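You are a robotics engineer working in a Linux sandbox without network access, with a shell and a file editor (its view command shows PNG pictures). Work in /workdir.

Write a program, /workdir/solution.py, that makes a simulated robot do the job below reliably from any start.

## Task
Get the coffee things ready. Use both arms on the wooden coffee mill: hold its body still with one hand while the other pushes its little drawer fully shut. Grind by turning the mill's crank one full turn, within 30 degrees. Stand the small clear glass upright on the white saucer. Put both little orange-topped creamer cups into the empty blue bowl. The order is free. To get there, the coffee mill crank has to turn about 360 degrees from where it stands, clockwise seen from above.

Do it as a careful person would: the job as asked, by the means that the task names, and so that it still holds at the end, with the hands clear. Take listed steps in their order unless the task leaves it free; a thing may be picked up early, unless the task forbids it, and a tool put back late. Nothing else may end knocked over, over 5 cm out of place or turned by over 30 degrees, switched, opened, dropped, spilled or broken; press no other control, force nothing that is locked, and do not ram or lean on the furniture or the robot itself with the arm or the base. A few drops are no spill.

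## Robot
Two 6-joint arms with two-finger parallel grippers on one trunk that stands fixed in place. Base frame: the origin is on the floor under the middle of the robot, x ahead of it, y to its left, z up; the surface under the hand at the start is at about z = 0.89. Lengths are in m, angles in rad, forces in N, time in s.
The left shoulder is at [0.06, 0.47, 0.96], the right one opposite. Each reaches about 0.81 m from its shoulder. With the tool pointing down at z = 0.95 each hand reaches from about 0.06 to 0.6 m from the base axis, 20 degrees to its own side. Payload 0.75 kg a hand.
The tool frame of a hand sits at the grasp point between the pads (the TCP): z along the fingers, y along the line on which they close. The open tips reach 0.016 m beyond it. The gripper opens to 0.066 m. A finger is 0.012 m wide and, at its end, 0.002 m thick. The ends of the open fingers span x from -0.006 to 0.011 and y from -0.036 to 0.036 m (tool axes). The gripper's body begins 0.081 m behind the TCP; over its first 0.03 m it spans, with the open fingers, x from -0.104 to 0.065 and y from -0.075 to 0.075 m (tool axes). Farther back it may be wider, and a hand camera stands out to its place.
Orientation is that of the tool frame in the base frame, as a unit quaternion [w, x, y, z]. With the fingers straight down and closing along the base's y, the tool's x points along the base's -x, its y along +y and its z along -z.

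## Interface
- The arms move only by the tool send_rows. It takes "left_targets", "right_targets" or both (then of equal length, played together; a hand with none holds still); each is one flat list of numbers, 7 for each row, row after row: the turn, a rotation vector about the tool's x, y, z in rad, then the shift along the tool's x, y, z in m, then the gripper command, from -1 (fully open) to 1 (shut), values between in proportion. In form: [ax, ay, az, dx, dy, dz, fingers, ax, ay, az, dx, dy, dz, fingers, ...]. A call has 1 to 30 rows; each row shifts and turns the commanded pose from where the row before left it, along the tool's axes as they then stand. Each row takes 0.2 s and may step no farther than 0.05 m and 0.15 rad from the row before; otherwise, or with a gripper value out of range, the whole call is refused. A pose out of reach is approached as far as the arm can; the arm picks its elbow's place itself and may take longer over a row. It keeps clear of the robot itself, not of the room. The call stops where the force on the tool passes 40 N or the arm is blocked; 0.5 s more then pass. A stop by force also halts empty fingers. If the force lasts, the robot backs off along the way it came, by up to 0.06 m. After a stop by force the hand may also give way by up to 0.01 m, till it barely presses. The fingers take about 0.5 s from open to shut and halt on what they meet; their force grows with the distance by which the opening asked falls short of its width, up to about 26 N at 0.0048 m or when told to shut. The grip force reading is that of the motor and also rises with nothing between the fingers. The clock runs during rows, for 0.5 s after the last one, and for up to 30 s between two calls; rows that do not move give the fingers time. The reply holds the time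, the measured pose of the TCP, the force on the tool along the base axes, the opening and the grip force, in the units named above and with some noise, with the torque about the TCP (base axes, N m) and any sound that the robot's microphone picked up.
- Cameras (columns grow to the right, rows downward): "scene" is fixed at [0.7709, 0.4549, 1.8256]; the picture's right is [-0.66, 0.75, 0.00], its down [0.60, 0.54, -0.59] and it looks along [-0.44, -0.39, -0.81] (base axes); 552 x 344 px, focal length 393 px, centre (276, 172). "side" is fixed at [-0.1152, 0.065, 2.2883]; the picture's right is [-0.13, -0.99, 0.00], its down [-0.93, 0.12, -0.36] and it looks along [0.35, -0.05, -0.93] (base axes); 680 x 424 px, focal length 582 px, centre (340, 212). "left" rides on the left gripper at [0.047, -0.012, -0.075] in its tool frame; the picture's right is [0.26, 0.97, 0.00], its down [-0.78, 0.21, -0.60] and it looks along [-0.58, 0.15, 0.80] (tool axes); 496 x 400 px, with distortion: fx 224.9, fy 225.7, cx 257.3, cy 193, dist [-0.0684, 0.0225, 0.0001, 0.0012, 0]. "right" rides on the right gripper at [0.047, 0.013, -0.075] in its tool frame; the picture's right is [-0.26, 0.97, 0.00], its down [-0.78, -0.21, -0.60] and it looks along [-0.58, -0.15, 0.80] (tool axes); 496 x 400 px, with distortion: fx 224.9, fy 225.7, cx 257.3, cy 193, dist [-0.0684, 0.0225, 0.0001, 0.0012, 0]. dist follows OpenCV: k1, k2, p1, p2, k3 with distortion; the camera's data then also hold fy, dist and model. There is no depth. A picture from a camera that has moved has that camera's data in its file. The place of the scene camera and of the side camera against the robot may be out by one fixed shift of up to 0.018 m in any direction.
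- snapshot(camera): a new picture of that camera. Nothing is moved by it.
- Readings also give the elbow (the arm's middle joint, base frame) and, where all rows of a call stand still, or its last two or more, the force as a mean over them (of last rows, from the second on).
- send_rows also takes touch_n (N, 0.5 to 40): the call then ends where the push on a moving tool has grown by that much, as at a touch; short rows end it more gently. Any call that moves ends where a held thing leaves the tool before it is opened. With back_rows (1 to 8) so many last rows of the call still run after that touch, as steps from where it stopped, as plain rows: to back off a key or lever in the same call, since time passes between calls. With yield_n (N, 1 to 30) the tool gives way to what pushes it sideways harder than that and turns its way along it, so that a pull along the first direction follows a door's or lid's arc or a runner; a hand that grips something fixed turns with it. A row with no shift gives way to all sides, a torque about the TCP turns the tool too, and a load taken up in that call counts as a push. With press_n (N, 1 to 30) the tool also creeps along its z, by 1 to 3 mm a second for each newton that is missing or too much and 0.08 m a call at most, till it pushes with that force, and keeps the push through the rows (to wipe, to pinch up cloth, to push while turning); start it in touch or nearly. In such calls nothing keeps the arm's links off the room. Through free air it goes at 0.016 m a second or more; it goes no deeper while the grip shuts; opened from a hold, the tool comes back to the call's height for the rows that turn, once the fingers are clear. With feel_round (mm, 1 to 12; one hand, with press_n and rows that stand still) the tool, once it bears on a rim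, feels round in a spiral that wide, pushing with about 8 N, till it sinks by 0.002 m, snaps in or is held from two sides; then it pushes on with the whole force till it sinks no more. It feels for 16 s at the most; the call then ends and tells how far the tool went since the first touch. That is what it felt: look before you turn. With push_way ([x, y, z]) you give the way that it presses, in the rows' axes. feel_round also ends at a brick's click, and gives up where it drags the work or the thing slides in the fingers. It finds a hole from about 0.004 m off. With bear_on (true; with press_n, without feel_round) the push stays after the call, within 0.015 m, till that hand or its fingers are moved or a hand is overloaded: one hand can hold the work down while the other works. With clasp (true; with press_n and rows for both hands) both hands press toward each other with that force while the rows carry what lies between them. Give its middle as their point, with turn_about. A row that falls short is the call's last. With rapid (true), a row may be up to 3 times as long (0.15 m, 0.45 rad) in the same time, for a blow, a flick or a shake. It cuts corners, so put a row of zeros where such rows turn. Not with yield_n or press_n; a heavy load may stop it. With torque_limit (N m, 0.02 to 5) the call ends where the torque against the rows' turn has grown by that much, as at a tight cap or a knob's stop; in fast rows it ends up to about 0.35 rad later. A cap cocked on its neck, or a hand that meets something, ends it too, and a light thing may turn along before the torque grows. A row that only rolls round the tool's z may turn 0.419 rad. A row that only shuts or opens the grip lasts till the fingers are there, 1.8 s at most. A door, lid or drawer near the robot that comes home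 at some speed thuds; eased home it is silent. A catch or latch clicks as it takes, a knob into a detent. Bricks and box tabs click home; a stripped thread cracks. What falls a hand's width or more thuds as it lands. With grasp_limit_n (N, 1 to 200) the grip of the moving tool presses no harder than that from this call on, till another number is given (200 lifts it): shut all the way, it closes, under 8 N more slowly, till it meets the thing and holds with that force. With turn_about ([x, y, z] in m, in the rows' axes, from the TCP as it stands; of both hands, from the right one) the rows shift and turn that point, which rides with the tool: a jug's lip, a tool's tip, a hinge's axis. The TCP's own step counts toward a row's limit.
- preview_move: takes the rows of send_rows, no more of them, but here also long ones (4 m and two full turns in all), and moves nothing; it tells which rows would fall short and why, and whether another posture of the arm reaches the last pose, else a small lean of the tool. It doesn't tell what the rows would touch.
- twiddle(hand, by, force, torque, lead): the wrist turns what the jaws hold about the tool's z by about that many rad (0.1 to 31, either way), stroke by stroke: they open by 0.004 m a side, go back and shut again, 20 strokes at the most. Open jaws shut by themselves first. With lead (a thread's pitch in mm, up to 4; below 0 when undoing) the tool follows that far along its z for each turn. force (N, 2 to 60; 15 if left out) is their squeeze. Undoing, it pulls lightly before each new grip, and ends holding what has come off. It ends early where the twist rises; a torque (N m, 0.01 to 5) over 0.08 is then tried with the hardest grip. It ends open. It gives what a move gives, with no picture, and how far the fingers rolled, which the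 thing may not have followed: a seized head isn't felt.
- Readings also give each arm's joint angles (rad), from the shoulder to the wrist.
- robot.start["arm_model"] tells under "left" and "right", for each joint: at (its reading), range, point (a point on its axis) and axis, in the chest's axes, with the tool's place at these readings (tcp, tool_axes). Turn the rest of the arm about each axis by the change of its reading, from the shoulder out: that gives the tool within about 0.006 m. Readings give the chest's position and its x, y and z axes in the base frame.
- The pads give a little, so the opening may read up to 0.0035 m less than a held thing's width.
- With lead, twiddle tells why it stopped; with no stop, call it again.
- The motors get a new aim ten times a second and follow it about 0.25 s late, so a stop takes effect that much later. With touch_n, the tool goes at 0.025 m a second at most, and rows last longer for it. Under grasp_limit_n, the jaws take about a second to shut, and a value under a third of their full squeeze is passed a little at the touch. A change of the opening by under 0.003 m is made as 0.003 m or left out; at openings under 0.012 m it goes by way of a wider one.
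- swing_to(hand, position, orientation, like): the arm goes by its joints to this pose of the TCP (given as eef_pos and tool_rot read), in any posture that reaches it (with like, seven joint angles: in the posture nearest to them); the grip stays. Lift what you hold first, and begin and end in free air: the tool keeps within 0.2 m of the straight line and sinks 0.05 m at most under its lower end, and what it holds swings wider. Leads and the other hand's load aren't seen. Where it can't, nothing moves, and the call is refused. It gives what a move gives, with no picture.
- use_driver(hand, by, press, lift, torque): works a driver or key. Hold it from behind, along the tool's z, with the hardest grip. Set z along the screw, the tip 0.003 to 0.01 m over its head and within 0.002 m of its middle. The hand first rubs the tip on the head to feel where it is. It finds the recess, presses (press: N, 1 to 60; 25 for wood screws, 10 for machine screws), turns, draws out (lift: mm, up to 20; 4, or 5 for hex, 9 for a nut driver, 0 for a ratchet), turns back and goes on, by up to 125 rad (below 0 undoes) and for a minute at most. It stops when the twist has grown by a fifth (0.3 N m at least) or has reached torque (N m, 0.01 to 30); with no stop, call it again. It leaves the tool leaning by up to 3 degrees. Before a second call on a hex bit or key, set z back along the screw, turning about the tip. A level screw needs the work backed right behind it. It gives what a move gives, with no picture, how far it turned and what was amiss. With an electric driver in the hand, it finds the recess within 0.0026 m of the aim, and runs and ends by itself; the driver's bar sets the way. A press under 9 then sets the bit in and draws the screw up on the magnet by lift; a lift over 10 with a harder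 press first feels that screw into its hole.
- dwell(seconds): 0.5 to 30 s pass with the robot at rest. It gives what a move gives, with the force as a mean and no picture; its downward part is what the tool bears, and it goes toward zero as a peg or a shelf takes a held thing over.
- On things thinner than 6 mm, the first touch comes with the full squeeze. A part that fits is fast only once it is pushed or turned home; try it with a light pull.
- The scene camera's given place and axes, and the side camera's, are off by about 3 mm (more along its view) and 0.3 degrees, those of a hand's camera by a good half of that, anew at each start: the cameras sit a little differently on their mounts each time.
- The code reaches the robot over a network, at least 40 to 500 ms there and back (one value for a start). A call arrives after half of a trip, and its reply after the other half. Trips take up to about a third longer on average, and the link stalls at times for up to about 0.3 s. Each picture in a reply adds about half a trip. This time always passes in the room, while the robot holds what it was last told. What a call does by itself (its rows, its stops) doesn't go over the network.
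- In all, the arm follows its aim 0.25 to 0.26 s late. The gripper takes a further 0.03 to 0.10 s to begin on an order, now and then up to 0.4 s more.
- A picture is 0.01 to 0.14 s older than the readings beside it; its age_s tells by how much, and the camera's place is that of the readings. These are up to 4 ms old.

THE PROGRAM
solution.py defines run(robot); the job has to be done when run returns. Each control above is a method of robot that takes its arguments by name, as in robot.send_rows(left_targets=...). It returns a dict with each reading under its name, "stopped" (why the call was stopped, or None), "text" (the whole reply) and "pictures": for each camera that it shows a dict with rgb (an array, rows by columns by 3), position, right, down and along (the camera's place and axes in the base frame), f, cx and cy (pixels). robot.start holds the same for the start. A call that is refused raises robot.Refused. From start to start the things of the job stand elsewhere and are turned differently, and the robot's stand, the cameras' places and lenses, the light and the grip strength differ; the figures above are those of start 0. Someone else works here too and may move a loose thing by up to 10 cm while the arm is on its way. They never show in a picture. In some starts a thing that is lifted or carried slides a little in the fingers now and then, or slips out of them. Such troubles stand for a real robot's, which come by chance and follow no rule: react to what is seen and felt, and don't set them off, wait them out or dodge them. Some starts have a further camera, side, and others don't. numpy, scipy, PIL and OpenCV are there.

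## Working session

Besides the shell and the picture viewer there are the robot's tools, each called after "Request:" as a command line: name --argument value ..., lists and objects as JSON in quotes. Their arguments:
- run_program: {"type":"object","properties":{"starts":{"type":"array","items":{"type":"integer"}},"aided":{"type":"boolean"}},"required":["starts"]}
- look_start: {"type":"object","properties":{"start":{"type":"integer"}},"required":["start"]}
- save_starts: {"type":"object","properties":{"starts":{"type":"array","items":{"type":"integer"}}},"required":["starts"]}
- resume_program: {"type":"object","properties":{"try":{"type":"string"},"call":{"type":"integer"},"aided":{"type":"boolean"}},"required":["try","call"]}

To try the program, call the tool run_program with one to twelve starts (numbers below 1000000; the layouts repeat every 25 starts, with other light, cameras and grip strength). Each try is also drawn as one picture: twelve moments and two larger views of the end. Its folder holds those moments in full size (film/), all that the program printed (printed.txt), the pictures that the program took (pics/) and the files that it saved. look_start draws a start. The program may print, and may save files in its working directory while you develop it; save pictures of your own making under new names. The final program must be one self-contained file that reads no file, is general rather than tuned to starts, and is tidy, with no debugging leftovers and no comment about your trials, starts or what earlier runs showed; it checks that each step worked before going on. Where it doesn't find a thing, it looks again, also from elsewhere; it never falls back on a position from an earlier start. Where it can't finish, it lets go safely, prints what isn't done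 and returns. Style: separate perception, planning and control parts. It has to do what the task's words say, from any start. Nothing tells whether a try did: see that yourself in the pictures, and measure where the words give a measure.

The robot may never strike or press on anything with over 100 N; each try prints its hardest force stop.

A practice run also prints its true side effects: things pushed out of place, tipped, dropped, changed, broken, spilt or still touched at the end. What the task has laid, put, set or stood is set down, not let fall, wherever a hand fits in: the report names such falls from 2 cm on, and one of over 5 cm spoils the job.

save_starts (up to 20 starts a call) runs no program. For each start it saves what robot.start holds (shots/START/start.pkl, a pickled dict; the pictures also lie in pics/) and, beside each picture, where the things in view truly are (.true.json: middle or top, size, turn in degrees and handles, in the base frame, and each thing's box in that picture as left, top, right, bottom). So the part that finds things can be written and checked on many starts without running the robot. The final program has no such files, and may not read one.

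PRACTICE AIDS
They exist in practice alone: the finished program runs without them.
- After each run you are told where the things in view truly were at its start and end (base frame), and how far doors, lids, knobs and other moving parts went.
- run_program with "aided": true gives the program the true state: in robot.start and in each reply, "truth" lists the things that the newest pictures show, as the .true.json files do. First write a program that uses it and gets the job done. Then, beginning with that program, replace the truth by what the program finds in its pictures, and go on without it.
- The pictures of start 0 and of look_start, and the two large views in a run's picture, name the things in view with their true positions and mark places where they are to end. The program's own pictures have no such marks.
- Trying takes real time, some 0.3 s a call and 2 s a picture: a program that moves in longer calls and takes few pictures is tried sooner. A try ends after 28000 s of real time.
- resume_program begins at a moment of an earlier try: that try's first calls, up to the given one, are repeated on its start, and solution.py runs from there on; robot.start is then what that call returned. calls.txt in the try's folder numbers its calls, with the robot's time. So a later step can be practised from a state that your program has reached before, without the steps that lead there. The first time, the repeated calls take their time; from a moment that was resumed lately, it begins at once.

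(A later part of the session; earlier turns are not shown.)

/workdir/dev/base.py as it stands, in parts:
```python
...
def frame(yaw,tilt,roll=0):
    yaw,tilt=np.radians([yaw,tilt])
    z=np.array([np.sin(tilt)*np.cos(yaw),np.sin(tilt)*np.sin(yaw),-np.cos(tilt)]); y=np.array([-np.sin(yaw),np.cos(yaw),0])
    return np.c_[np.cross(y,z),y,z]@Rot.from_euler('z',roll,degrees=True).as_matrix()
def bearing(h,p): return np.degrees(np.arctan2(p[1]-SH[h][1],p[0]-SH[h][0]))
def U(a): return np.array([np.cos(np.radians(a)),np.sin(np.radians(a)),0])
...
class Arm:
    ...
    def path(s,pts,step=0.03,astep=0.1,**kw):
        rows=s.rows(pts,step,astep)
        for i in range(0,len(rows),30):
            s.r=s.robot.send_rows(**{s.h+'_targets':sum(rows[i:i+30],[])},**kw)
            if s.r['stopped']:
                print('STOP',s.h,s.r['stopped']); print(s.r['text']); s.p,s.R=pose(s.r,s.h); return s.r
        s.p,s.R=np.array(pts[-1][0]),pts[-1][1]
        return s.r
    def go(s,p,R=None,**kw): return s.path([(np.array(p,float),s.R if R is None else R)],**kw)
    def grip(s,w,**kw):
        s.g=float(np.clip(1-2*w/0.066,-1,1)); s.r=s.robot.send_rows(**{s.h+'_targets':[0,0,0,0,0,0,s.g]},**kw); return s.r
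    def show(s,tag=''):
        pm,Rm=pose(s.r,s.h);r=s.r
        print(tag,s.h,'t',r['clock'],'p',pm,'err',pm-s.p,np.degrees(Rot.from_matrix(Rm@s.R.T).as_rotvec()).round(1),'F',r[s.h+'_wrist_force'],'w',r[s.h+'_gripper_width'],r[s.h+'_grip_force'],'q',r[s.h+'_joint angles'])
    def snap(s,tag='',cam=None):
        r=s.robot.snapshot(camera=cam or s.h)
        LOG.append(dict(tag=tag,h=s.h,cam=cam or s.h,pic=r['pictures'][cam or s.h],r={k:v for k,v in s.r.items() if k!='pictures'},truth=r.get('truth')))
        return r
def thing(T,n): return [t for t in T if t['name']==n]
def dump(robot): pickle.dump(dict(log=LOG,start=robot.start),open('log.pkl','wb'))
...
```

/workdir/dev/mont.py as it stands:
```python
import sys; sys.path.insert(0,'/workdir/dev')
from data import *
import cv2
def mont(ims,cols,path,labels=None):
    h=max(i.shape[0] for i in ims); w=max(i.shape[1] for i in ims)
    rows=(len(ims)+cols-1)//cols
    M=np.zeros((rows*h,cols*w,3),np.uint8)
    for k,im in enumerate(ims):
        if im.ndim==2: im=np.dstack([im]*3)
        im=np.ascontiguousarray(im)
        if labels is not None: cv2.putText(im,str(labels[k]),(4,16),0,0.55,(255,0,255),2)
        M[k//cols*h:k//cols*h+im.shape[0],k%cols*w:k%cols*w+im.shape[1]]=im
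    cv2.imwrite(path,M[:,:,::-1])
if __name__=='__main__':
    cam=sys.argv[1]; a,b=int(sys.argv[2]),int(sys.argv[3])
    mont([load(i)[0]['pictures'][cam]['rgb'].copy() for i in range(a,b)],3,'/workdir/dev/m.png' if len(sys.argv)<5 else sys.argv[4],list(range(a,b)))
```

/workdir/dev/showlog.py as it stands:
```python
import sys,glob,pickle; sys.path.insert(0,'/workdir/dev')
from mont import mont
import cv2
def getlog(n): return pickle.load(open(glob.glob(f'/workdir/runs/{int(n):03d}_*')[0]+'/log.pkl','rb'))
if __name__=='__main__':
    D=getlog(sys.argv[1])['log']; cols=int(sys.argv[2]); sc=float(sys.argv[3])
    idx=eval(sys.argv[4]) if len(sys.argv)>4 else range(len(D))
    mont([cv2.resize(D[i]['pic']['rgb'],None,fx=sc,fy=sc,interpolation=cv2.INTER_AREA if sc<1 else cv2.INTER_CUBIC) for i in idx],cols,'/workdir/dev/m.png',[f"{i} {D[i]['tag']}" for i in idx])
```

Request:
run_program --starts '[0]'

```text
start 0: the program ran to its end; ended at 167 s after 122 calls; force stops 0; side effects: none; picture: runs/005_start0/film.png
truly, at the start (base frame, m): hand coffee mill middle [0.45, -0.005, 0.981], turned -150.0 degrees; coffee mill drawer middle [0.416, 0.054, 0.924], slid to 0.06 (shut 0.0, open 0.08); coffee mill crank middle [0.4, -0.034, 1.103], turned to -0.0 degrees (shut 0.0, open 360.0); small glass middle [0.381, -0.38, 0.935], turned 81.0 degrees; saucer middle [0.502, -0.236, 0.902], turned -28.0 degrees; creamer cup middle [0.408, 0.245, 0.911], turned 146.0 degrees; cereal bowl middle [0.596, 0.251, 0.92], turned -22.0 degrees; creamer cup middle [0.337, 0.357, 0.911], turned -107.0 degrees; basting brush middle [0.565, -0.586, 0.897], turned 90.0 degrees
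truly, at the end (base frame, m): hand coffee mill middle [0.45, -0.005, 0.981], turned -150.0 degrees; coffee mill drawer middle [0.416, 0.054, 0.924], slid to 0.06 (shut 0.0, open 0.08); coffee mill crank middle [0.4, -0.034, 1.103], turned to -0.0 degrees (shut 0.0, open 360.0); small glass middle [0.381, -0.38, 0.935], turned 81.0 degrees; saucer middle [0.502, -0.236, 0.902], turned -28.0 degrees; creamer cup middle [0.408, 0.245, 0.911], turned 146.0 degrees; cereal bowl middle [0.596, 0.251, 0.92], turned -22.0 degrees; creamer cup middle [0.337, 0.357, 0.911], turned -107.0 degrees; coffee mill hopper middle [0.45, -0.005, 1.011], turned 90.0 degrees; probe thermometer middle [0.77, 0.288, 0.899], turned 90.0 degrees; basting brush middle [0.565, -0.586, 0.897], turned 90.0 degrees
truly, parts that move: coffee mill drawer slides from 0 (shut) to 80 (open) mm: 60 at the start, 60 to 60 on the way, 60 at the end; coffee mill crank turns from 0 (shut) to 360 (open) degrees: -0 at the start, -0 to -0 on the way, -0 at the end; butter churn crank turns from 0 (shut) to 360 (open) degrees: -0 at the start, -0 to -0 on the way, -0 at the end; churn paddle turns from 0 (shut) to 360 (open) degrees: -0 at the start, -0 to -0 on the way, -0 at the end; butter churn lid turns from 0 (shut) to 100 (open) degrees: -0 at the start, -0 to -0 on the way, -0 at the end; kitchen scale tare button slides from 0 (shut) to 2 (open) mm: -0 at the start, -0 to -0 on the way, -0 at the end
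 -10.  215.    6.] dp [-16.9   0.1 -14.8] fk [ 0.2 -0.1 -0.6]
right 0.72 dq [ -21.  162. -356.   22.  197.  -21.] err [ 22. -33.  66. -26.  60.  19.] dp [-19.2   7.4 -20.7] fk [-0.2 -0.1  1. ]
right 0.72 dq [ 15. -44. 111. -15. -68.  14.] err [ 18. -87. 257. -26. -27.  21.] dp [-12.8   6.5 -50.6] fk [ 0.2  0.2 -0.3]
right 0.72 dq [  6.  31. -52.  -7.  22.   7.] err [  16. -136.  317.  -19.  -62.   15.] dp [-18.    4.9 -37.9] fk [ 0.2 -0.2 -0.5]
right 0.72 dq [   0.  153. -187.   -0.  153.    0.] err [  17. -285.  493.  -20. -207.   15.] dp [-18.    5.3 -36.7] fk [ 0.  -0.6 -1.2]
right 0.72 dq [ -50. -105.  138.   58. -151.  -57.] err [  22. -175.  428.  -25. -117.   15.] dp [-16.9   8.4 -49.4] fk [-0.1 -0.1  0.9]
right 0.72 dq [  39.   58. -138.  -46.  106.   46.] err [  17. -244.  525.  -20. -179.   15.] dp [-16.2   5.7 -46. ] fk [-0.1  0.7 -0.7]
right 0.72 dq [  15. -126.  226.  -16. -128.   15.] err [  17. -119.  274.  -22.  -38.   19.] dp [-18.5   5.2 -34.7] fk [-0.4  0.6  0.3]
right 0.52 dq [-125. -866. 1402.    3. -362.   -3.] err [ 26. -13.  -4. -39. 122.  36.] dp [-17.1   6.8 -10.3] fk [-0.2 -0.3  0. ]
right 0.52 dq [ -36.  155. -159.   58.    6.  -71.] err [ 20. -56.  52. -50. 102.  43.] dp [-28.6   4.7  -9.4] fk [ 0.2  0.1 -0.2]
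right 0.52 dq [  34. -138.  169.  -55.  -32.   68.] err [ 19. -17.   8. -37. 122.  34.] dp [-19.    3.6 -13.8] fk [0.1 0.5 0.1]
right 0.52 dq [  5. -13. -12.  -8.  25.  10.] err [ 24. -16.  21. -42. 117.  40.] dp [-20.7   5.2 -19.5] fk [ 0.1 -0.3 -0.4]
right 0.52 dq [ 0. -0.  0. -0. -0.  0.] err [ 24. -17.  22. -42. 118.  40.] dp [-21.1   5.2 -19.1] fk [ 0.  -0.3 -0.1]
right 0.52 dq [ 18. -10.  56. -33. -45.  40.] err [ 23. -22.   6. -36. 130.  35.] dp [-20.7   4.2 -11.8] fk [ 0.1  0.6 -0.1]
right 0.52 dq [-19.  15. -52.  35.  37. -42.] err [ 28. -39.  26. -44. 115.  42.] dp [-24.5   6.3 -10. ] fk [-0.1 -0.3 -0.3]
right 0.52 dq [ -3. -15.  11.   4.   4.  -5.] err [ 28. -24.  13. -46. 117.  45.] dp [-20.7   6.5 -12.2] fk [0.  0.2 0. ]
right 0.52 dq [ 0. -0.  0. -0. -0.  0.] err [ 27. -24.  13. -46. 117.  45.] dp [-20.8   6.4 -12.1] fk [-0.2  0.2 -0.4]
right 0.52 dq [   3.   54. -109.   -4.   55.    5.] err [ 25. -50.  29. -41. 110.  39.] dp [-26.2   4.9  -4.6] fk [ 0.1 -0.4  0.2]
right 0.52 dq [  1. -44. 106.  -2. -62.   3.] err [ 24. -15.   3. -46. 125.  46.] dp [-18.7   5.1 -13.4] fk [-0.3 -0.  -1.1]
right 0.52 dq [  4.   0. -12.  -6.  12.   7.] err [ 24. -19.  23. -42. 116.  40.] dp [-21.3   4.7 -18.7] fk [0.2 0.4 0. ]
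```

```bash
cd /workdir; sed -n 1,62p runs/005_start0/printed.txt | cut -c1-120 | sed 's/fk.*//; s/\. / /g; s/  */ /g'
```

```text
left 0.3 dq [ 85 142 235 2 -383 -2.] err [ 0 -6 -14 -0 12 6.] dp [ 0.1 -0.1 5.9] 
left 0.3 dq [-42 -68 43 -0 25 -42.] err [ 7 24 -13 0 1 6.] dp [ 4.7 -2.1 -2.8] 
left 0.3 dq [ 33 58 -39 0 -18 33.] err [-2 -6 4 0 8 -1.] dp [-3 0.8 0.7] 
left 0.3 dq [ 9 11 -8 -0 -3 9.] err [-1 -4 1 0 10 -2.] dp [-2.4 0.4 1.1] 
left 0.3 dq [-0 0 -0 0 0 -0.] err [-1 -3 -1 0 10 -1.] dp [-2.1 0.3 1.2] 
left 0.3 dq [ 12 -35 61 0 -26 12.] err [ -2 25 -14 -1 9 -3.] dp [ 3.5 0.4 -3.2] 
left 0.3 dq [-13 44 -62 -0 19 -13.] err [ 2 -5 6 0 -1 2.] dp [-1.6 -0.6 -0.2] 
left 0.3 dq [ 3 -14 9 0 5 3.] err [-1 11 -6 0 3 -2.] dp [ 1.8 0.1 -1.6] 
left 0.3 dq [0 0 0 0 0 0.] err [-1 11 -5 0 3 -2.] dp [ 1.6 0.1 -1.6] 
left 0.3 dq [-66 -15 -36 -0 50 -66.] err [ 7 24 4 -2 1 6.] dp [ 1.5 -1.6 -8.1] 
left 0.3 dq [101 -22 75 0 -53 101.] err [ -6 24 -14 -1 10 -7.] dp [ 3.3 1.5 -2.8] 
left 0.3 dq [-38 38 -42 -0 3 -38.] err [ 3 -5 4 0 7 2.] dp [-2.7 -0.7 0.2] 
left 0.5 dq [ 1 720 -871 -0 152 1.] err [-0 -7 18 0 -5 -1.] dp [-2.6 0.2 -1.8] 
left 0.5 dq [ -23 189 -365 -0 176 -23.] err [ 2 -6 16 0 -4 2.] dp [-1.6 -1.1 -1.3] 
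left 0.5 dq [ 40 -197 376 0 -179 40.] err [ -3 46 -20 -2 12 -4.] dp [ 3.7 1.4 -17.1] 
left 0.5 dq [-13 9 -9 -0 -0 -13.] err [ 3 33 -5 -0 8 2.] dp [ 0.9 -1.6 -15.3] 
left 0.5 dq [0 0 0 0 0 0.] err [ 3 34 -7 -0 9 2.] dp [ 1 -1.5 -15 ] 
left 0.5 dq [25 -0 2 0 -2 25.] err [-2 32 -5 -2 7 -2.] dp [ 1.2 0.9 -14.4] 
left 0.5 dq [-29 -0 4 -0 -4 -29.] err [ 4 34 -13 -0 15 4.] dp [ 0.8 -2.2 -13.2] 
left 0.5 dq [ -2 3 -15 -0 12 -2.] err [ 3 30 -11 1 9 3.] dp [ 1.5 -2 -11.6] 
left 0.5 dq [ 0 0 -0 0 0 0.] err [ 4 29 -12 -1 9 3.] dp [ 1.7 -1.9 -11.1] 
left 0.5 dq [-17 -65 134 -0 -69 -17.] err [ 4 46 -26 -1 17 3.] dp [ 3.5 -1.8 -15 ] 
left 0.5 dq [ 30 87 -186 0 98 30.] err [-5 6 -9 0 7 -6.] dp [ 0.6 2.3 -0.4] 
left 0.5 dq [ -6 -26 61 -0 -35 -6.] err [ 2 39 -27 -0 20 1.] dp [ 2.7 -1.1 -11.6] 
left 0.62 dq [ 118 212 -528 -0 -208 -4.] err [ -2 30 -57 -1 35 2.] dp [ 0.9 1.5 -0.6] 
left 0.62 dq [ 1 -160 315 -1 -155 1.] err [ -2 59 -42 -1 26 -1.] dp [ 6.5 -0.1 -21.9] 
left 0.62 dq [ -9 126 -222 4 96 -8.] err [ 6 7 -10 -6 13 3.] dp [-1.2 -2.3 -1.7] 
left 0.62 dq [ 4 31 -86 -2 55 4.] err [ 1 20 -36 -4 22 1.] dp [ 0.6 -0.1 -1.6] 
left 0.62 dq [ 0 -0 0 0 -0 -0.] err [ 1 24 -44 -4 27 1.] dp [ 0.8 -0.2 -1.5] 
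left 0.62 dq [ -13 -117 200 7 -83 -13.] err [ 5 55 -35 -6 23 3.] dp [ 5.1 -2.7 -22.2] 
left 0.62 dq [ 18 141 -220 -9 79 18.] err [ 0 7 -10 -1 13 -2.] dp [-0.8 0.1 -1.7] 
left 0.62 dq [ -0 -14 -4 0 18 -0.] err [ 1 32 -40 -0 26 -1.] dp [ 1.4 -0.6 -7.4] 
left 0.62 dq [-0 -0 0 -0 -0 0.] err [ 1 30 -38 -0 25 -1.] dp [ 1.2 -0.6 -7.2] 
left 0.62 dq [ 43 7 55 -22 -62 41.] err [ -2 27 -56 0 35 -5.] dp [0.8 1.1 1 ] 
left 0.62 dq [-52 19 -89 26 70 -49.] err [ 5 33 -58 -6 32 4.] dp [ 0.7 -2 -2.3] 
left 0.62 dq [ 7 -30 44 -3 -13 6.] err [ -2 78 -82 -1 45 -3.] dp [ 5.9 0.1 -22.3] 
left 0.72 dq [ 1 201 -329 -1 -483 1.] err [ -3 -47 65 1 112 -1.] dp [-20.8 6.1 -13.8] 
left 0.72 dq [ -28 283 -51 27 1001 -1.] err [ 6 -241 0 -7 -791 -18.] dp [-15.8 -0 -7.2] 
left 0.72 dq [ 28 -292 99 -27 -1040 1.] err [ -6 50 -99 5 224 -4.] dp [-17.9 6.7 -29.6] 
left 0.72 dq [ 2 -18 3 -2 14 2.] err [ -5 37 -11 4 152 -3.] dp [-14.1 5.9 -47.5] 
left 0.72 dq [ 0 -48 103 -0 -55 0.] err [ -5 82 -109 3 205 -3.] dp [-14.3 5.8 -47 ] 
left 0.72 dq [-19 22 -97 20 75 -19.] err [ 14 36 21 -15 117 16.] dp [-13.2 -5 -59.7] 
left 0.72 dq [ 25 51 -17 -27 -34 25.] err [ 9 46 -90 -7 204 8.] dp [-20.1 -0.7 -29.5] 
left 0.72 dq [ -8 100 -90 9 121 -8.] err [ 16 -53 0 -15 83 15.] dp [-20.5 -4.3 -36.5] 
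left 0.72 dq [ 0 26 0 -0 25 0.] err [ 15 -81 0 -11 57 12.] dp [-20.5 -4.1 -36.2] 
left 0.72 dq [ 5 -188 155 -5 -149 5.] err [ 10 50 6 -9 122 10.] dp [-14.5 -2.4 -64.9] 
left 0.72 dq [ -5 27 -9 5 -23 -5.] err [ 14 74 -145 -13 236 14.] dp [-19.7 -3.7 -31.1] 
left 0.72 dq [ 3 -181 351 -3 -168 4.] err [ 10 257 -497 -6 406 7.] dp [-20.4 -1.9 -35.3] 
STOP left stopped in row 8 (left hand): the arm was blocked; the commanded pose is now the measured one
clock: 67.2
left_eef_pos: [0.7211, 0.3359, 1.098]
left_tool_rot: [0.376, 0.088, 0.922, -0.034]
left_wrist_force: [-11.7, 2.7, -7.9]
left_moment: [0.11, 0.37, 0.03]
left_gripper_width: 0.066
left_grip_force: 0.1
left_joint angles: [0.204, 0.97, 0.0, 0.037, -0.016, 1.36, 0.012]
left_elbow: [0.335, 0.413, 1.08]
right_eef_pos: [0.3006, -0.4694, 1.1574]
right_tool_rot: [-0.005, -0.002, 1.0, 0.0]
right_wrist_force: [0.1, 0.1, -0.4]
right_moment: [0.02, 0.01, 0.01]
```

```bash
cd /workdir; cat > dev/e4.py <<'E'
def st(r,tag=''):
    T=r['truth']; f=lambda n:(thing(T,n) or [{}])[0]
    print('   >>',tag,'mill',f('hand coffee mill').get('centre'),f('hand coffee mill').get('yaw'),f('hand coffee mill').get('tilt'),'drawer',f('coffee mill drawer').get('now'),'crank',f('coffee mill crank').get('now'))
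def run(robot):
    T=robot.start['truth']; L=Arm(robot,'left'); R=Arm(robot,'right')
    m=np.array(thing(T,'hand coffee mill')[0]['centre']); m[2]=0.89
    u=U(120); v=U(210)
    post=m-0.059*u+Z*0.118
    F=frame(90,50); R.grip(0.036)
    R.go(post-F[:,2]*0.1+Z*0.02,F); R.snap('pre hold')
    R.go(post-F[:,2]*0.04); R.snap('pre hold'); R.show()
    R.go(post,step=0.01); R.show('at post'); R.snap('at post')
    for k in range(4):
        R.go(R.p-Z*0.004); R.show('down')
    R.grip(0,grasp_limit_n=20); R.show('gripped'); st(R.r); R.snap('held'); R.snap('held','scene')
    F=frame(-60,50); L.grip(0.034)
    front=m+u*0.120+Z*0.042-F[:,2]*0.016
    L.go(front+u*0.06+Z*0.08,F); L.snap('pre push')
    L.go(front+u*0.02); L.snap('pre push'); L.show()
    for k in range(18):
        L.go(L.p-u*0.005); L.show('push'); st(L.r)
    R.show(); L.snap('pushed'); L.snap('pushed','scene')
    L.go(L.p+u*0.05+Z*0.04); L.snap('after'); st(L.r)
    L.go(L.p+u*0.1+Z*0.12)
    R.grip(0.036); R.go(R.p-R.R[:,2]*0.08+Z*0.02); R.show(); st(R.snap('after','scene'))
    dump(robot)
E
cat dev/base.py dev/e4.py > solution.py
```

```text
(no output)
```

Request:
run_program --starts '[4]' --aided true

```text
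start 4: the program ran to its end; ended at 50 s after 45 calls; force stops 1, the hardest at 40 N; side effects: none; picture: runs/006_start4/film.png
truly, at the start (base frame, m): hand coffee mill middle [0.45, -0.038, 0.981], turned -150.0 degrees; coffee mill drawer middle [0.416, 0.021, 0.924], slid to 0.06 (shut 0.0, open 0.08); coffee mill crank middle [0.4, -0.067, 1.103], turned to -0.0 degrees (shut 0.0, open 360.0); small glass middle [0.308, -0.35, 0.935], turned -39.0 degrees; saucer middle [0.519, -0.232, 0.902], turned 1.0 degrees; creamer cup middle [0.426, 0.354, 0.911], turned -39.0 degrees; cereal bowl middle [0.601, 0.189, 0.92], turned -163.0 degrees; creamer cup middle [0.342, 0.283, 0.911], turned -150.0 degrees; basting brush middle [0.565, -0.486, 0.897], turned 90.0 degrees; oil dish middle [0.565, -0.66, 0.908], turned 90.0 degrees
truly, at the end (base frame, m): hand coffee mill middle [0.461, -0.052, 0.981], turned -150.0 degrees; coffee mill drawer middle [0.457, -0.045, 0.924], slid to 0.0 (shut 0.0, open 0.08); coffee mill crank middle [0.41, -0.078, 1.103], turned to 2.6 degrees (shut 0.0, open 360.0); small glass middle [0.308, -0.35, 0.935], turned -39.0 degrees; saucer middle [0.519, -0.232, 0.902], turned 1.0 degrees; creamer cup middle [0.426, 0.354, 0.911], turned -39.0 degrees; cereal bowl middle [0.601, 0.189, 0.92], turned -163.0 degrees; creamer cup middle [0.342, 0.283, 0.911], turned -150.0 degrees; coffee mill hopper middle [0.46, -0.051, 1.011], turned 90.0 degrees; cream jug middle [0.694, -0.288, 0.955], turned -90.0 degrees; basting brush middle [0.565, -0.486, 0.897], turned 90.0 degrees; orange half middle [0.72, -0.44, 0.908], turned 90.0 degrees
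truly, parts that move: coffee mill drawer slides from 0 (shut) to 80 (open) mm: 60 at the start, -0 to 60 on the way, 0 at the end; coffee mill crank turns from 0 (shut) to 360 (open) degrees: -0 at the start, -0.1 to 2.7 on the way, 2.6 at the end; kitchen scale tare button slides from 0 (shut) to 2 (open) mm: -0 at the start, -0 to -0 on the way, -0 at the end
1.4 1.3 0.8] F [-23.5, 30.1, 1.9] w 0.0338 0.0 q [0.829, 0.333, 0.0, 1.801, 0.724, 0.239, -0.843]
   >>  mill [0.457, -0.046, 0.981] -150.0 0 drawer -0.0 crank 1.9
STOP left stopped in row 1 (left hand): the force on the tool passed its limit at 40 N (the readings are from after the stop); the commanded pose is now the measured one
clock: 40.1
left_eef_pos: [0.414, 0.0381, 0.9301]
left_tool_rot: [0.352, 0.447, 0.796, -0.207]
left_wrist_force: [4.0, -4.1, 0.4]
left_moment: [0.04, -0.09, 0.1]
left_gripper_width: 0.034
left_grip_force: 0.0
left_joint angles: [0.827, 0.346, 0.0, 1.784, 0.724, 0.244, -0.836]
left_elbow: [0.167, 0.354, 1.2221]
right_eef_pos: [0.4886, -0.0972, 0.9999]
right_tool_rot: [0.31, -0.633, 0.645, 0.295]
right_wrist_force: [2.0, 0.9, 0.6]
right_moment: [0.0, -0.02, -0.03]
right_gripper_width: 0.0113
right_grip_force: 18.9
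right_joint angles: [0.476, 0.459, 0.0, 1.368, 0.915, 1.018, -1.464]
right_elbow: [0.225, -0.3849, 1.203]
left joints allow a turn about the tool's z of: [2.269, -3.84]
chest position: [-0.0001, 0.0001, 0.9598]
chest axes: [[1.0, 0.0, 0.0002], [0.0, 1.0, -0.0001], [-0.0002, 0.0001, 1.0]]
stops so far: 1, the hardest at 40 N
stopped in row 1 (left hand): the force on the tool passed its limit at 40 N (the readings are from after the stop); the commanded pose is now the measured one
push left t 40.1 p [0.414  0.0381 0.9301] err [0. 0. 0.] [0. 0. 0.] F [4.0, -4.1, 0.4] w 0.034 0.0 q [0.827, 0.346, 0.0, 1.784, 0.724, 0.244, -0.836]
   >>  mill [0.46, -0.049, 0.981] -150.0 0 drawer -0.0 crank 2.2
push left t 41.1 p [0.4153 0.0385 0.931 ] err [-0.0012  0.0047  0.0009] [ 0.2 -0.2  0.1] F [-13.9, 14.0, 0.5] w 0.034 0.1 q [0.827, 0.346, 0.0, 1.778, 0.691, 0.244, -0.805]
   >>  mill [0.46, -0.049, 0.981] -150.0 0 drawer -0.0 crank 2.2
push left t 42.1 p [0.4178 0.0356 0.9313] err [-0.0012  0.0062  0.0012] [0.3 0.1 0.4] F [-17.3, 21.2, 1.6] w 0.034 0.0 q [0.827, 0.356, 0.0, 1.759, 0.658, 0.253, -0.766]
   >>  mill [0.461, -0.052, 0.981] -150.0 0 drawer -0.0 crank 2.7
 right t 16.0 p [ 0.4793 -0.087   1.    ] err [-0.0002  0.0021  0.008 ] [ 0.7 -0.3  0. ] F [3.2, 1.6, 7.9] w 0.0119 20.1 q [0.499, 0.461, 0.0, 1.365, 0.916, 1.023, -1.459]
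   >>  mill [0.461, -0.052, 0.981] -150.0 0 drawer 0.0 crank 2.7
 right t 49.8 p [ 0.4866 -0.1579  1.0559] err [ 0.0071 -0.0075 -0.0075] [ 0.2  0.8 -1.3] F [1.2, 1.0, -8.1] w 0.0354 0.0 q [0.358, 0.34, 0.0, 1.361, 0.873, 1.204, -1.414]
   >>  mill [0.461, -0.052, 0.981] -150.0 0 drawer 0.0 crank 2.6
```

```bash
cd /workdir; grep -v '^[a-z_ ]*:' runs/006_start4/printed.txt | sed 's/ q \[.*//; s/  */ /g' | cut -c1-150 | head -42; python3 dev/showlog.py 6 4 0.9
```

```text
 right t 7.3 p [ 0.4804 -0.1215 1.036 ] err [ 0.0009 -0.0018 0.0023] [-0.6 -0.3 0. ] F [1.8, -0.4, 5.3] w 0.0359 0.1
at post right t 9.6 p [ 0.4784 -0.0918 1.005 ] err [-0.0011 -0.0027 -0.003 ] [-1. 0.3 0.1] F [-14.4, -8.0, -2.0] w 0.0359 0.1
down right t 11.0 p [ 0.4797 -0.09 1.0041] err [ 0.0002 -0.0009 0.0001] [-0.7 -0. 0.1] F [-3.8, -3.2, 2.6] w 0.0359 0.1
down right t 12.1 p [ 0.48 -0.0897 1.0019] err [ 0.0005 -0.0006 0.0019] [-0.4 -0.4 0.2] F [3.3, 0.0, 6.2] w 0.0359 0.0
down right t 13.1 p [ 0.4797 -0.089 1.0003] err [0.0002 0.0001 0.0043] [-0.1 -0.3 0. ] F [3.5, 0.7, 8.1] w 0.0359 0.1
down right t 14.1 p [ 0.48 -0.0882 1.0005] err [0.0005 0.0009 0.0085] [ 0.3 -0.4 -0. ] F [4.8, 0.6, 10.0] w 0.0359 0.1
gripped right t 16.0 p [ 0.4793 -0.087 1. ] err [-0.0002 0.0021 0.008 ] [ 0.7 -0.3 0. ] F [3.2, 1.6, 7.9] w 0.0119 20.1
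 >> mill [0.45, -0.038, 0.981] -150.0 0 drawer 0.06 crank -0.1
 left t 23.5 p [0.3735 0.0974 0.9431] err [-0.0004 0.0035 0.0008] [ 0.3 -0.5 -0.3] F [-4.6, 7.4, 3.8] w 0.034 0.2
push left t 24.8 p [0.3753 0.0941 0.9404] err [-0.0011 0.0046 -0.0019] [ 0.5 -0.1 0.1] F [-9.0, 11.1, 3.0] w 0.034 0.2
 >> mill [0.45, -0.038, 0.981] -150.0 0 drawer 0.0504 crank -0.1
push left t 25.8 p [0.3768 0.0898 0.9398] err [-0.0021 0.0046 -0.0025] [ 0.5 -0. -0.1] F [-8.7, 11.3, 1.4] w 0.034 0.1
 >> mill [0.45, -0.038, 0.981] -150.0 0 drawer 0.0458 crank -0.1
push left t 26.8 p [0.38 0.0857 0.9397] err [-0.0014 0.0048 -0.0026] [ 0.6 -0. 0. ] F [-8.5, 10.8, 3.3] w 0.034 0.0
 >> mill [0.45, -0.038, 0.981] -150.0 0 drawer 0.0407 crank -0.1
push left t 27.8 p [0.3836 0.0819 0.9401] err [-0.0003 0.0054 -0.0022] [ 0.5 -0.1 0. ] F [-8.7, 10.9, 2.6] w 0.034 0.1
 >> mill [0.45, -0.038, 0.981] -150.0 0 drawer 0.0353 crank -0.1
push left t 28.9 p [0.3856 0.0778 0.9399] err [-0.0008 0.0056 -0.0024] [ 0.5 -0.1 0. ] F [-9.3, 11.3, 2.5] w 0.034 0.1
 >> mill [0.45, -0.038, 0.981] -150.0 0 drawer 0.0307 crank -0.1
push left t 29.9 p [0.3881 0.0734 0.94 ] err [-0.0008 0.0055 -0.0023] [ 0.5 -0.2 0.2] F [-8.8, 11.0, 1.7] w 0.034 0.0
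 >> mill [0.45, -0.038, 0.981] -150.0 0 drawer 0.0254 crank -0.1
push left t 30.9 p [0.3916 0.0689 0.9395] err [ 0.0002 0.0054 -0.0028] [ 0.5 -0.2 0.2] F [-10.4, 11.3, 1.9] w 0.034 0.1
 >> mill [0.45, -0.038, 0.981] -150.0 0 drawer 0.0196 crank -0.1
push left t 31.9 p [0.3942 0.0647 0.9395] err [ 0.0003 0.0055 -0.0028] [ 0.6 -0.4 0.3] F [-11.0, 11.4, 1.6] w 0.034 0.0
 >> mill [0.45, -0.038, 0.981] -150.0 0 drawer 0.0145 crank -0.1
push left t 32.9 p [0.3967 0.0601 0.9393] err [ 0.0003 0.0052 -0.003 ] [ 0.6 -0.3 0.2] F [-10.7, 10.9, 1.0] w 0.034 0.1
 >> mill [0.45, -0.038, 0.981] -150.0 0 drawer 0.0091 crank -0.1
push left t 34.0 p [0.3995 0.0554 0.9398] err [ 0.0006 0.0048 -0.0025] [ 0.4 -0.3 0.3] F [-10.3, 11.3, 1.6] w 0.034 0.0
 >> mill [0.45, -0.038, 0.981] -150.0 0 drawer 0.0037 crank -0.1
push left t 35.0 p [0.401 0.052 0.9384] err [-0.0004 0.0058 -0.0039] [ 0.7 -0. 0.2] F [-13.1, 14.7, 1.9] w 0.034 0.1
 >> mill [0.45, -0.038, 0.981] -150.0 0 drawer -0.0 crank -0.1
push left t 36.0 p [0.4022 0.0503 0.9322] err [-0.0017 0.0084 -0.0101] [1.2 0.8 0.4] F [-13.8, 16.7, -0.7] w 0.0343 1.1
 >> mill [0.451, -0.038, 0.981] -150.0 0 drawer -0.0 crank 1.1
push left t 36.9 p [0.4049 0.0476 0.9309] err [-0.0015 0.01 -0.0114] [1.4 1. 0.6] F [-19.1, 23.8, 1.9] w 0.034 0.1
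 >> mill [0.451, -0.039, 0.981] -150.0 0 drawer -0.0 crank 1.2
push left t 37.9 p [0.408 0.0443 0.9305] err [-0.0009 0.0111 -0.0118] [1.3 1.2 0.7] F [-21.7, 26.6, 2.4] w 0.034 0.0
 >> mill [0.454, -0.043, 0.981] -150.0 0 drawer -0.0 crank 1.6
push left t 38.9 p [0.4109 0.0413 0.9305] err [-0.0005 0.0124 -0.0118] [1.4 1.3 0.8] F [-23.5, 30.1, 1.9] w 0.0338 0.0
 >> mill [0.457, -0.046, 0.981] -150.0 0 drawer -0.0 crank 1.9
STOP left stopped in row 1 (left hand): the force on the tool passed its limit at 40 N (the readings are from after the stop); the commanded pose is n
left joints allow a turn about the tool's z of: [2.269, -3.84]
stopped in row 1 (left hand): the force on the tool passed its limit at 40 N (the readings are from after the stop); the commanded pose is now the mea
```

View /workdir/dev/m.png

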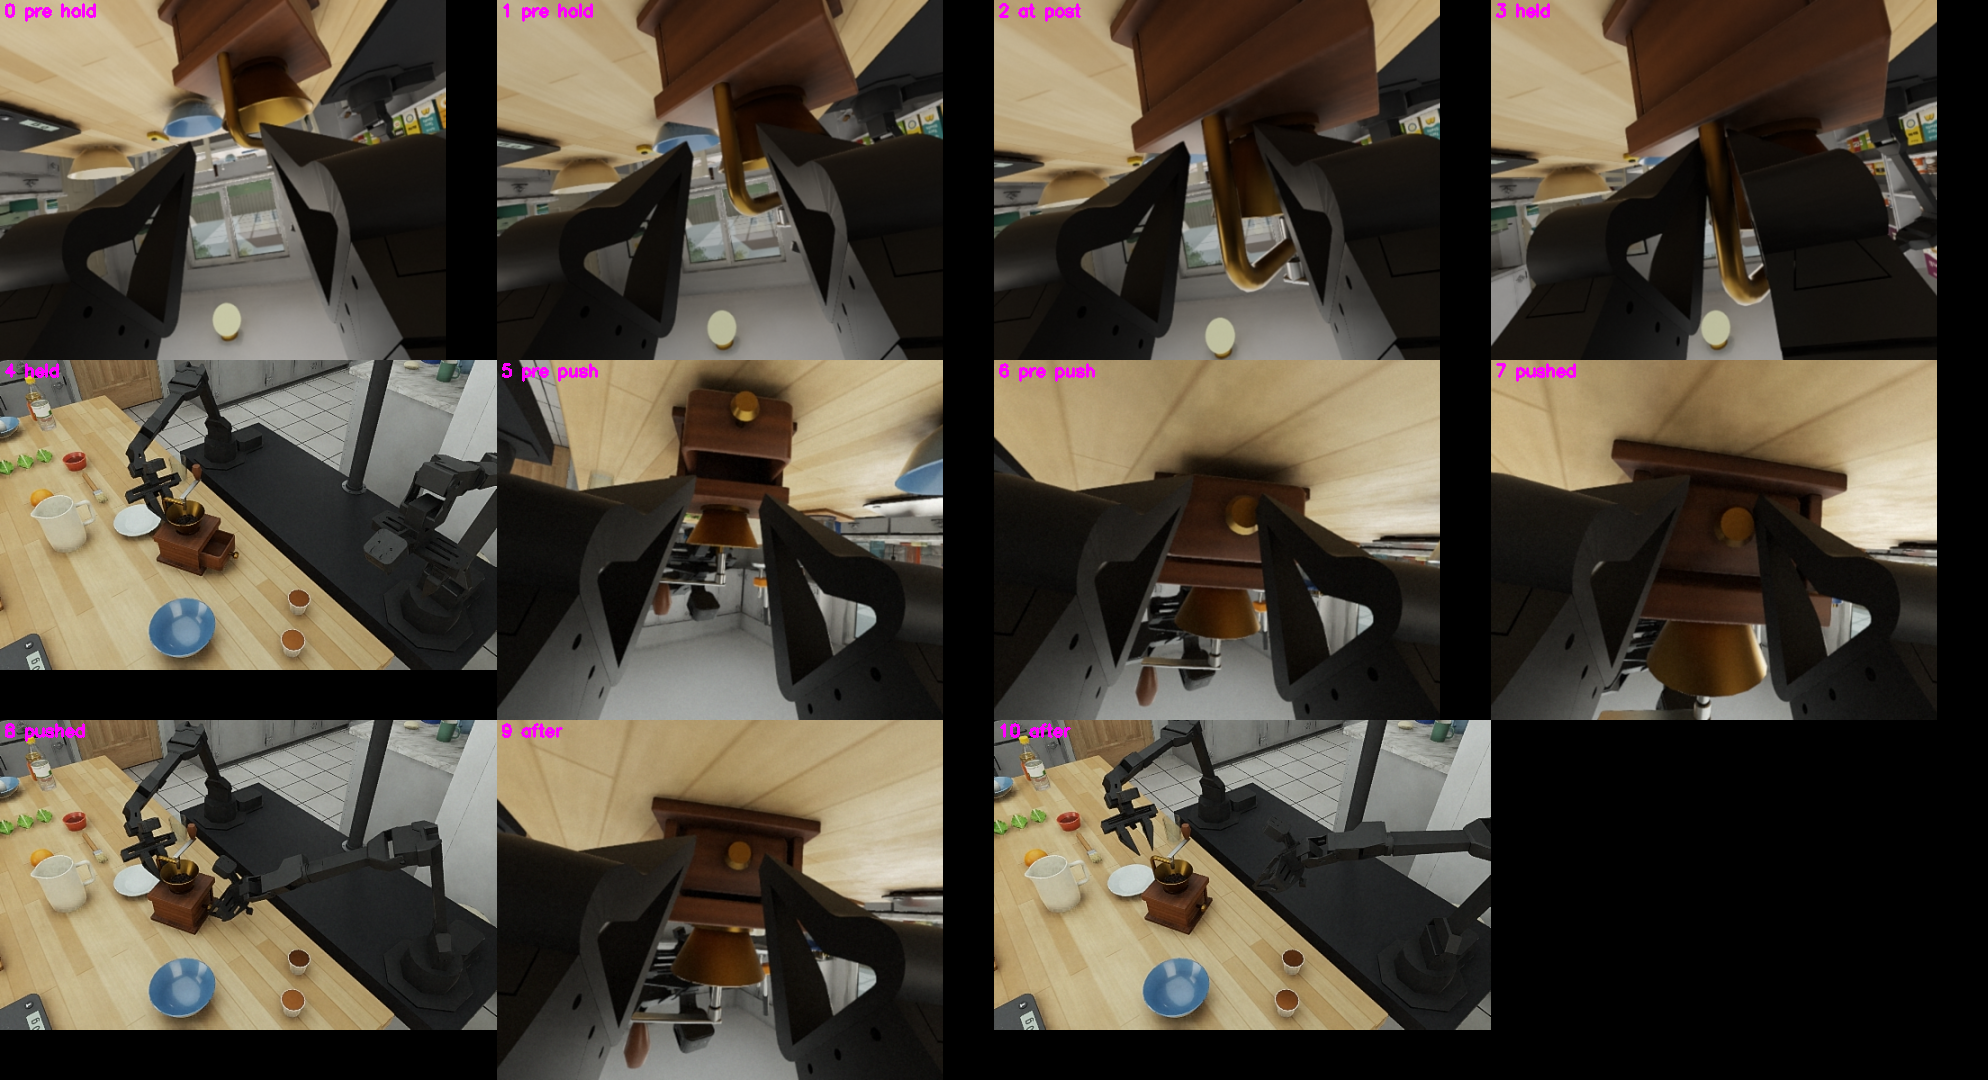

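```bash
cd /workdir; cat > dev/e5.py <<'E'
def st(r,tag=''):
    T=r['truth']; f=lambda n:(thing(T,n) or [{}])[0]
    print('   >>',tag,'mill',f('hand coffee mill').get('centre'),f('hand coffee mill').get('yaw'),f('hand coffee mill').get('tilt'),'drawer',f('coffee mill drawer').get('now'),'crank',f('coffee mill crank').get('now'))
def run(robot):
    T=robot.start['truth']; A=Arm(robot,'right')
    m=np.array(thing(T,'hand coffee mill')[0]['centre']); m[2]=0.89
    kn=lambda a: m+0.075*U(210-a)+Z*0.228
    Fr=lambda a: frame(bearing(A.h,kn(a)),65)
    F=Fr(0); A.grip(0.05)
    A.go(kn(0)-F[:,2]*0.1+Z*0.01,F); A.snap('pre')
    A.go(kn(0)-F[:,2]*0.04,F); A.snap('pre')
    A.go(kn(0)+F[:,2]*0.003,step=0.01); A.show('at'); A.snap('at')
    A.grip(0,grasp_limit_n=10); A.show('gripped'); st(A.r); A.snap('held')
    for a in range(20,361,20):
        A.path([(kn(b)+Fr(b)[:,2]*0.003,Fr(b)) for b in (a-15,a-10,a-5,a)]); A.show(str(a)); st(A.r)
        if a%60==0: A.snap(str(a))
        if a%180==0: A.snap(str(a),'scene')
    A.grip(0.05); A.go(A.p-A.R[:,2]*0.05+Z*0.03); A.show(); st(A.snap('after'))
    dump(robot)
E
cat dev/base.py dev/e5.py > solution.py
```

```text
(no output)
```

Request:
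run_program --starts '[4]' --aided true

```text
start 4: the program ran to its end; ended at 52 s after 38 calls; force stops 0; side effects: mill was pushed out of place; picture: runs/007_start4/film.png
truly, at the start (base frame, m): hand coffee mill middle [0.45, -0.038, 0.981], turned -150.0 degrees; coffee mill drawer middle [0.416, 0.021, 0.924], slid to 0.06 (shut 0.0, open 0.08); coffee mill crank middle [0.4, -0.067, 1.103], turned to -0.0 degrees (shut 0.0, open 360.0); small glass middle [0.308, -0.35, 0.935], turned -39.0 degrees; saucer middle [0.519, -0.232, 0.902], turned 1.0 degrees; creamer cup middle [0.426, 0.354, 0.911], turned -39.0 degrees; cereal bowl middle [0.601, 0.189, 0.92], turned -163.0 degrees; creamer cup middle [0.342, 0.283, 0.911], turned -150.0 degrees; basting brush middle [0.565, -0.486, 0.897], turned 90.0 degrees; oil dish middle [0.565, -0.66, 0.908], turned 90.0 degrees
truly, at the end (base frame, m): hand coffee mill middle [0.379, -0.176, 0.981], turned -157.0 degrees; coffee mill drawer middle [0.353, -0.113, 0.924], slid to 0.0598 (shut 0.0, open 0.08); coffee mill crank middle [0.377, -0.119, 1.103], turned to 110.8 degrees (shut 0.0, open 360.0); small glass middle [0.308, -0.35, 0.935], turned -39.0 degrees; saucer middle [0.514, -0.26, 0.902], turned 13.0 degrees; creamer cup middle [0.426, 0.354, 0.911], turned -39.0 degrees; cereal bowl middle [0.601, 0.189, 0.92], turned -163.0 degrees; creamer cup middle [0.342, 0.283, 0.911], turned -150.0 degrees; coffee mill hopper middle [0.379, -0.175, 1.011], turned 82.0 degrees; cream jug middle [0.694, -0.288, 0.955], turned -90.0 degrees
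truly, parts that move: coffee mill drawer slides from 0 (shut) to 80 (open) mm: 60 at the start, 59.8 to 60 on the way, 59.8 at the end; coffee mill crank turns from 0 (shut) to 360 (open) degrees: -0 at the start, -0 to 159 on the way, 110.8 at the end; thermometer button slides from 0 (shut) to 4 (open) mm: -0 at the start, -0 to -0 on the way, -0 at the end; kitchen scale tare button slides from 0 (shut) to 2 (open) mm: -0 at the start, -0 to -0 on the way, -0 at the end
.464, -0.065, 0.984] -160.0 2 drawer 0.06 crank 135.6
200 right t 32.9 p [ 0.5248 -0.0128  1.1063] err [-0.001   0.0103 -0.0104] [-0.6  0.6  0.9] F [20.9, 24.0, 9.3] w 0.0167 9.2 q [0.777, 0.405, 0.0, 1.23, 0.007, 0.387, -0.009]
   >>  mill [0.458, -0.077, 0.981] -161.0 0 drawer 0.0598 crank 155.2
220 right t 34.5 p [ 0.521  -0.0348  1.1064] err [-0.0049  0.0144 -0.0103] [0.1 0.9 0.7] F [18.1, 24.2, 8.4] w 0.0167 9.2 q [0.757, 0.337, 0.0, 1.333, -0.012, 0.347, 0.026]
   >>  mill [0.451, -0.096, 0.981] -162.0 0 drawer 0.0598 crank 157.3
240 right t 36.1 p [ 0.5146 -0.0608  1.1066] err [-0.0024  0.0129 -0.0101] [0.1 1.2 0.8] F [18.4, 24.7, 8.2] w 0.017 9.0 q [0.731, 0.26, 0.0, 1.447, 0.007, 0.316, 0.009]
   >>  mill [0.443, -0.12, 0.981] -163.0 0 drawer 0.0598 crank 157.7
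260 right t 38.1 p [ 0.5004 -0.0839  1.1065] err [ 0.0001  0.0098 -0.0102] [-0.   1.1  0.4] F [17.7, 22.2, 7.9] w 0.017 9.0 q [0.721, 0.173, 0.0, 1.571, -0.009, 0.281, 0.021]
   >>  mill [0.429, -0.142, 0.982] -163.0 0 drawer 0.0598 crank 158.9
280 right t 39.7 p [ 0.4816 -0.1013  1.107 ] err [ 0.0039  0.0054 -0.0097] [-0.5  0.6 -0.1] F [18.6, 17.8, 6.5] w 0.017 9.4 q [0.719, 0.091, 0.0, 1.682, -0.01, 0.248, 0.012]
   >>  mill [0.411, -0.16, 0.982] -162.0 0 drawer 0.0598 crank 159.0
300 right t 41.4 p [ 0.4587 -0.1097  1.107 ] err [ 0.0067  0.0015 -0.0097] [-1.1  0.2 -0.3] F [20.3, 14.1, 5.7] w 0.017 9.1 q [0.738, 0.017, 0.0, 1.77, -0.035, 0.236, 0.023]
   >>  mill [0.391, -0.172, 0.982] -160.0 0 drawer 0.0598 crank 157.7
320 right t 43.3 p [ 0.4313 -0.1032  1.1082] err [ 0.005   0.0034 -0.0085] [-1.  -0.   0.1] F [18.0, 17.5, 6.5] w 0.0173 10.1 q [0.78, -0.033, 0.0, 1.829, -0.003, 0.223, -0.01]
   >>  mill [0.379, -0.176, 0.982] -158.0 1 drawer 0.0598 crank 146.8
340 right t 44.9 p [ 0.4085 -0.0908  1.1068] err [ 0.0049  0.0026 -0.0099] [-1.2  0.1 -0.2] F [13.1, 11.3, 2.7] w 0.0173 10.1 q [0.831, -0.054, 0.0, 1.855, -0.038, 0.223, 0.026]
   >>  mill [0.379, -0.177, 0.981] -158.0 0 drawer 0.0598 crank 126.0
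360 right t 47.0 p [ 0.3939 -0.0808  1.1043] err [ 0.0071 -0.0074 -0.0124] [-1.8  0.5 -0.9] F [-1.4, -9.7, -6.7] w 0.0151 8.7 q [0.864, -0.056, 0.0, 1.859, -0.021, 0.236, 0.007]
   >>  mill [0.379, -0.176, 0.982] -157.0 0 drawer 0.0598 crank 110.8
 right t 51.5 p [ 0.3604 -0.1054  1.151 ] err [ 0.0024  0.003  -0.0169] [-1.9  0.9 -0.1] F [2.2, -0.1, -7.6] w 0.0502 0.1 q [0.887, -0.211, 0.0, 1.859, -0.026, 0.396, 0.019]
   >>  mill [0.379, -0.176, 0.981] -157.0 0 drawer 0.0598 crank 110.8
```

```bash
cd /workdir; grep -v '^[a-z_ ]*:' runs/007_start4/printed.txt | sed 's/ q \[.*//; s/  */ /g' | cut -c1-150 | head -24; python3 dev/showlog.py 7 5 0.75
```

```text
at right t 8.8 p [ 0.3835 -0.0752 1.1119] err [-0.0033 -0.0018 -0.0048] [-1. 0. -0.] F [-7.7, -8.7, -3.6] w 0.05 0.1
gripped right t 12.1 p [ 0.3856 -0.0745 1.1137] err [-0.0012 -0.0011 -0.003 ] [-0.8 0. 0. ] F [-3.9, -5.7, -0.1] w 0.0227 9.7
 >> mill [0.45, -0.038, 0.981] -150.0 0 drawer 0.06 crank 0.3
20 right t 14.1 p [ 0.3804 -0.0541 1.1137] err [ 0.0026 -0.0052 -0.003 ] [-0.6 0.1 -0.7] F [-6.3, -10.6, -1.1] w 0.0221 7.4
 >> mill [0.45, -0.038, 0.981] -150.0 0 drawer 0.06 crank 14.8
40 right t 16.3 p [ 0.3798 -0.027 1.1127] err [ 0.0021 -0.0042 -0.004 ] [-0.6 -0.1 -0.4] F [-7.8, -11.3, 0.3] w 0.0213 8.7
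 >> mill [0.45, -0.038, 0.981] -150.0 0 drawer 0.06 crank 33.5
60 right t 18.6 p [ 0.3868 -0.0011 1.1109] err [ 0.0002 -0.0028 -0.0058] [-1. -0.1 -0.3] F [-4.3, -6.9, -0.6] w 0.02 9.9
 >> mill [0.45, -0.038, 0.981] -150.0 0 drawer 0.06 crank 51.8
80 right t 21.3 p [0.4001 0.0213 1.1097] err [-0.0032 -0.0004 -0.007 ] [-1.1 0.3 0.2] F [-7.6, -8.4, -0.4] w 0.0189 9.3
 >> mill [0.45, -0.038, 0.981] -150.0 0 drawer 0.06 crank 69.2
100 right t 23.5 p [0.4182 0.038 1.1088] err [-0.0077 0.0033 -0.0079] [-0.8 0.3 0.8] F [-13.6, -12.0, -0.8] w 0.0184 9.8
 >> mill [0.45, -0.038, 0.981] -150.0 0 drawer 0.06 crank 86.0
120 right t 25.1 p [0.4366 0.0479 1.1079] err [-0.0151 0.0087 -0.0088] [-1.1 0.5 1.5] F [-13.8, -9.6, 0.5] w 0.0178 8.2
 >> mill [0.45, -0.038, 0.981] -150.0 0 drawer 0.06 crank 100.8
140 right t 27.1 p [0.4618 0.0465 1.1094] err [-0.0156 0.0119 -0.0073] [-0.6 0.3 1.5] F [-16.1, -9.4, -0.3] w 0.017 7.8
 >> mill [0.451, -0.04, 0.983] -150.0 1 drawer 0.06 crank 118.5
160 right t 28.7 p [0.4835 0.035 1.1154] err [-0.0165 0.0135 -0.0013] [0.1 0.1 1.6] F [-8.9, 0.0, 0.4] w 0.0167 8.9
 >> mill [0.454, -0.044, 0.987] -150.0 4 drawer 0.06 crank 129.7
180 right t 30.5 p [0.5101 0.0116 1.1102] err [-0.0067 0.0101 -0.0065] [-0.4 0.4 1. ] F [2.6, 8.7, 3.2] w 0.017 9.3
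 >> mill [0.464, -0.065, 0.984] -160.0 2 drawer 0.06 crank 135.6
200 right t 32.9 p [ 0.5248 -0.0128 1.1063] err [-0.001 0.0103 -0.0104] [-0.6 0.6 0.9] F [20.9, 24.0, 9.3] w 0.0167 9.2
 >> mill [0.458, -0.077, 0.981] -161.0 0 drawer 0.0598 crank 155.2
220 right t 34.5 p [ 0.521 -0.0348 1.1064] err [-0.0049 0.0144 -0.0103] [0.1 0.9 0.7] F [18.1, 24.2, 8.4] w 0.0167 9.2
```

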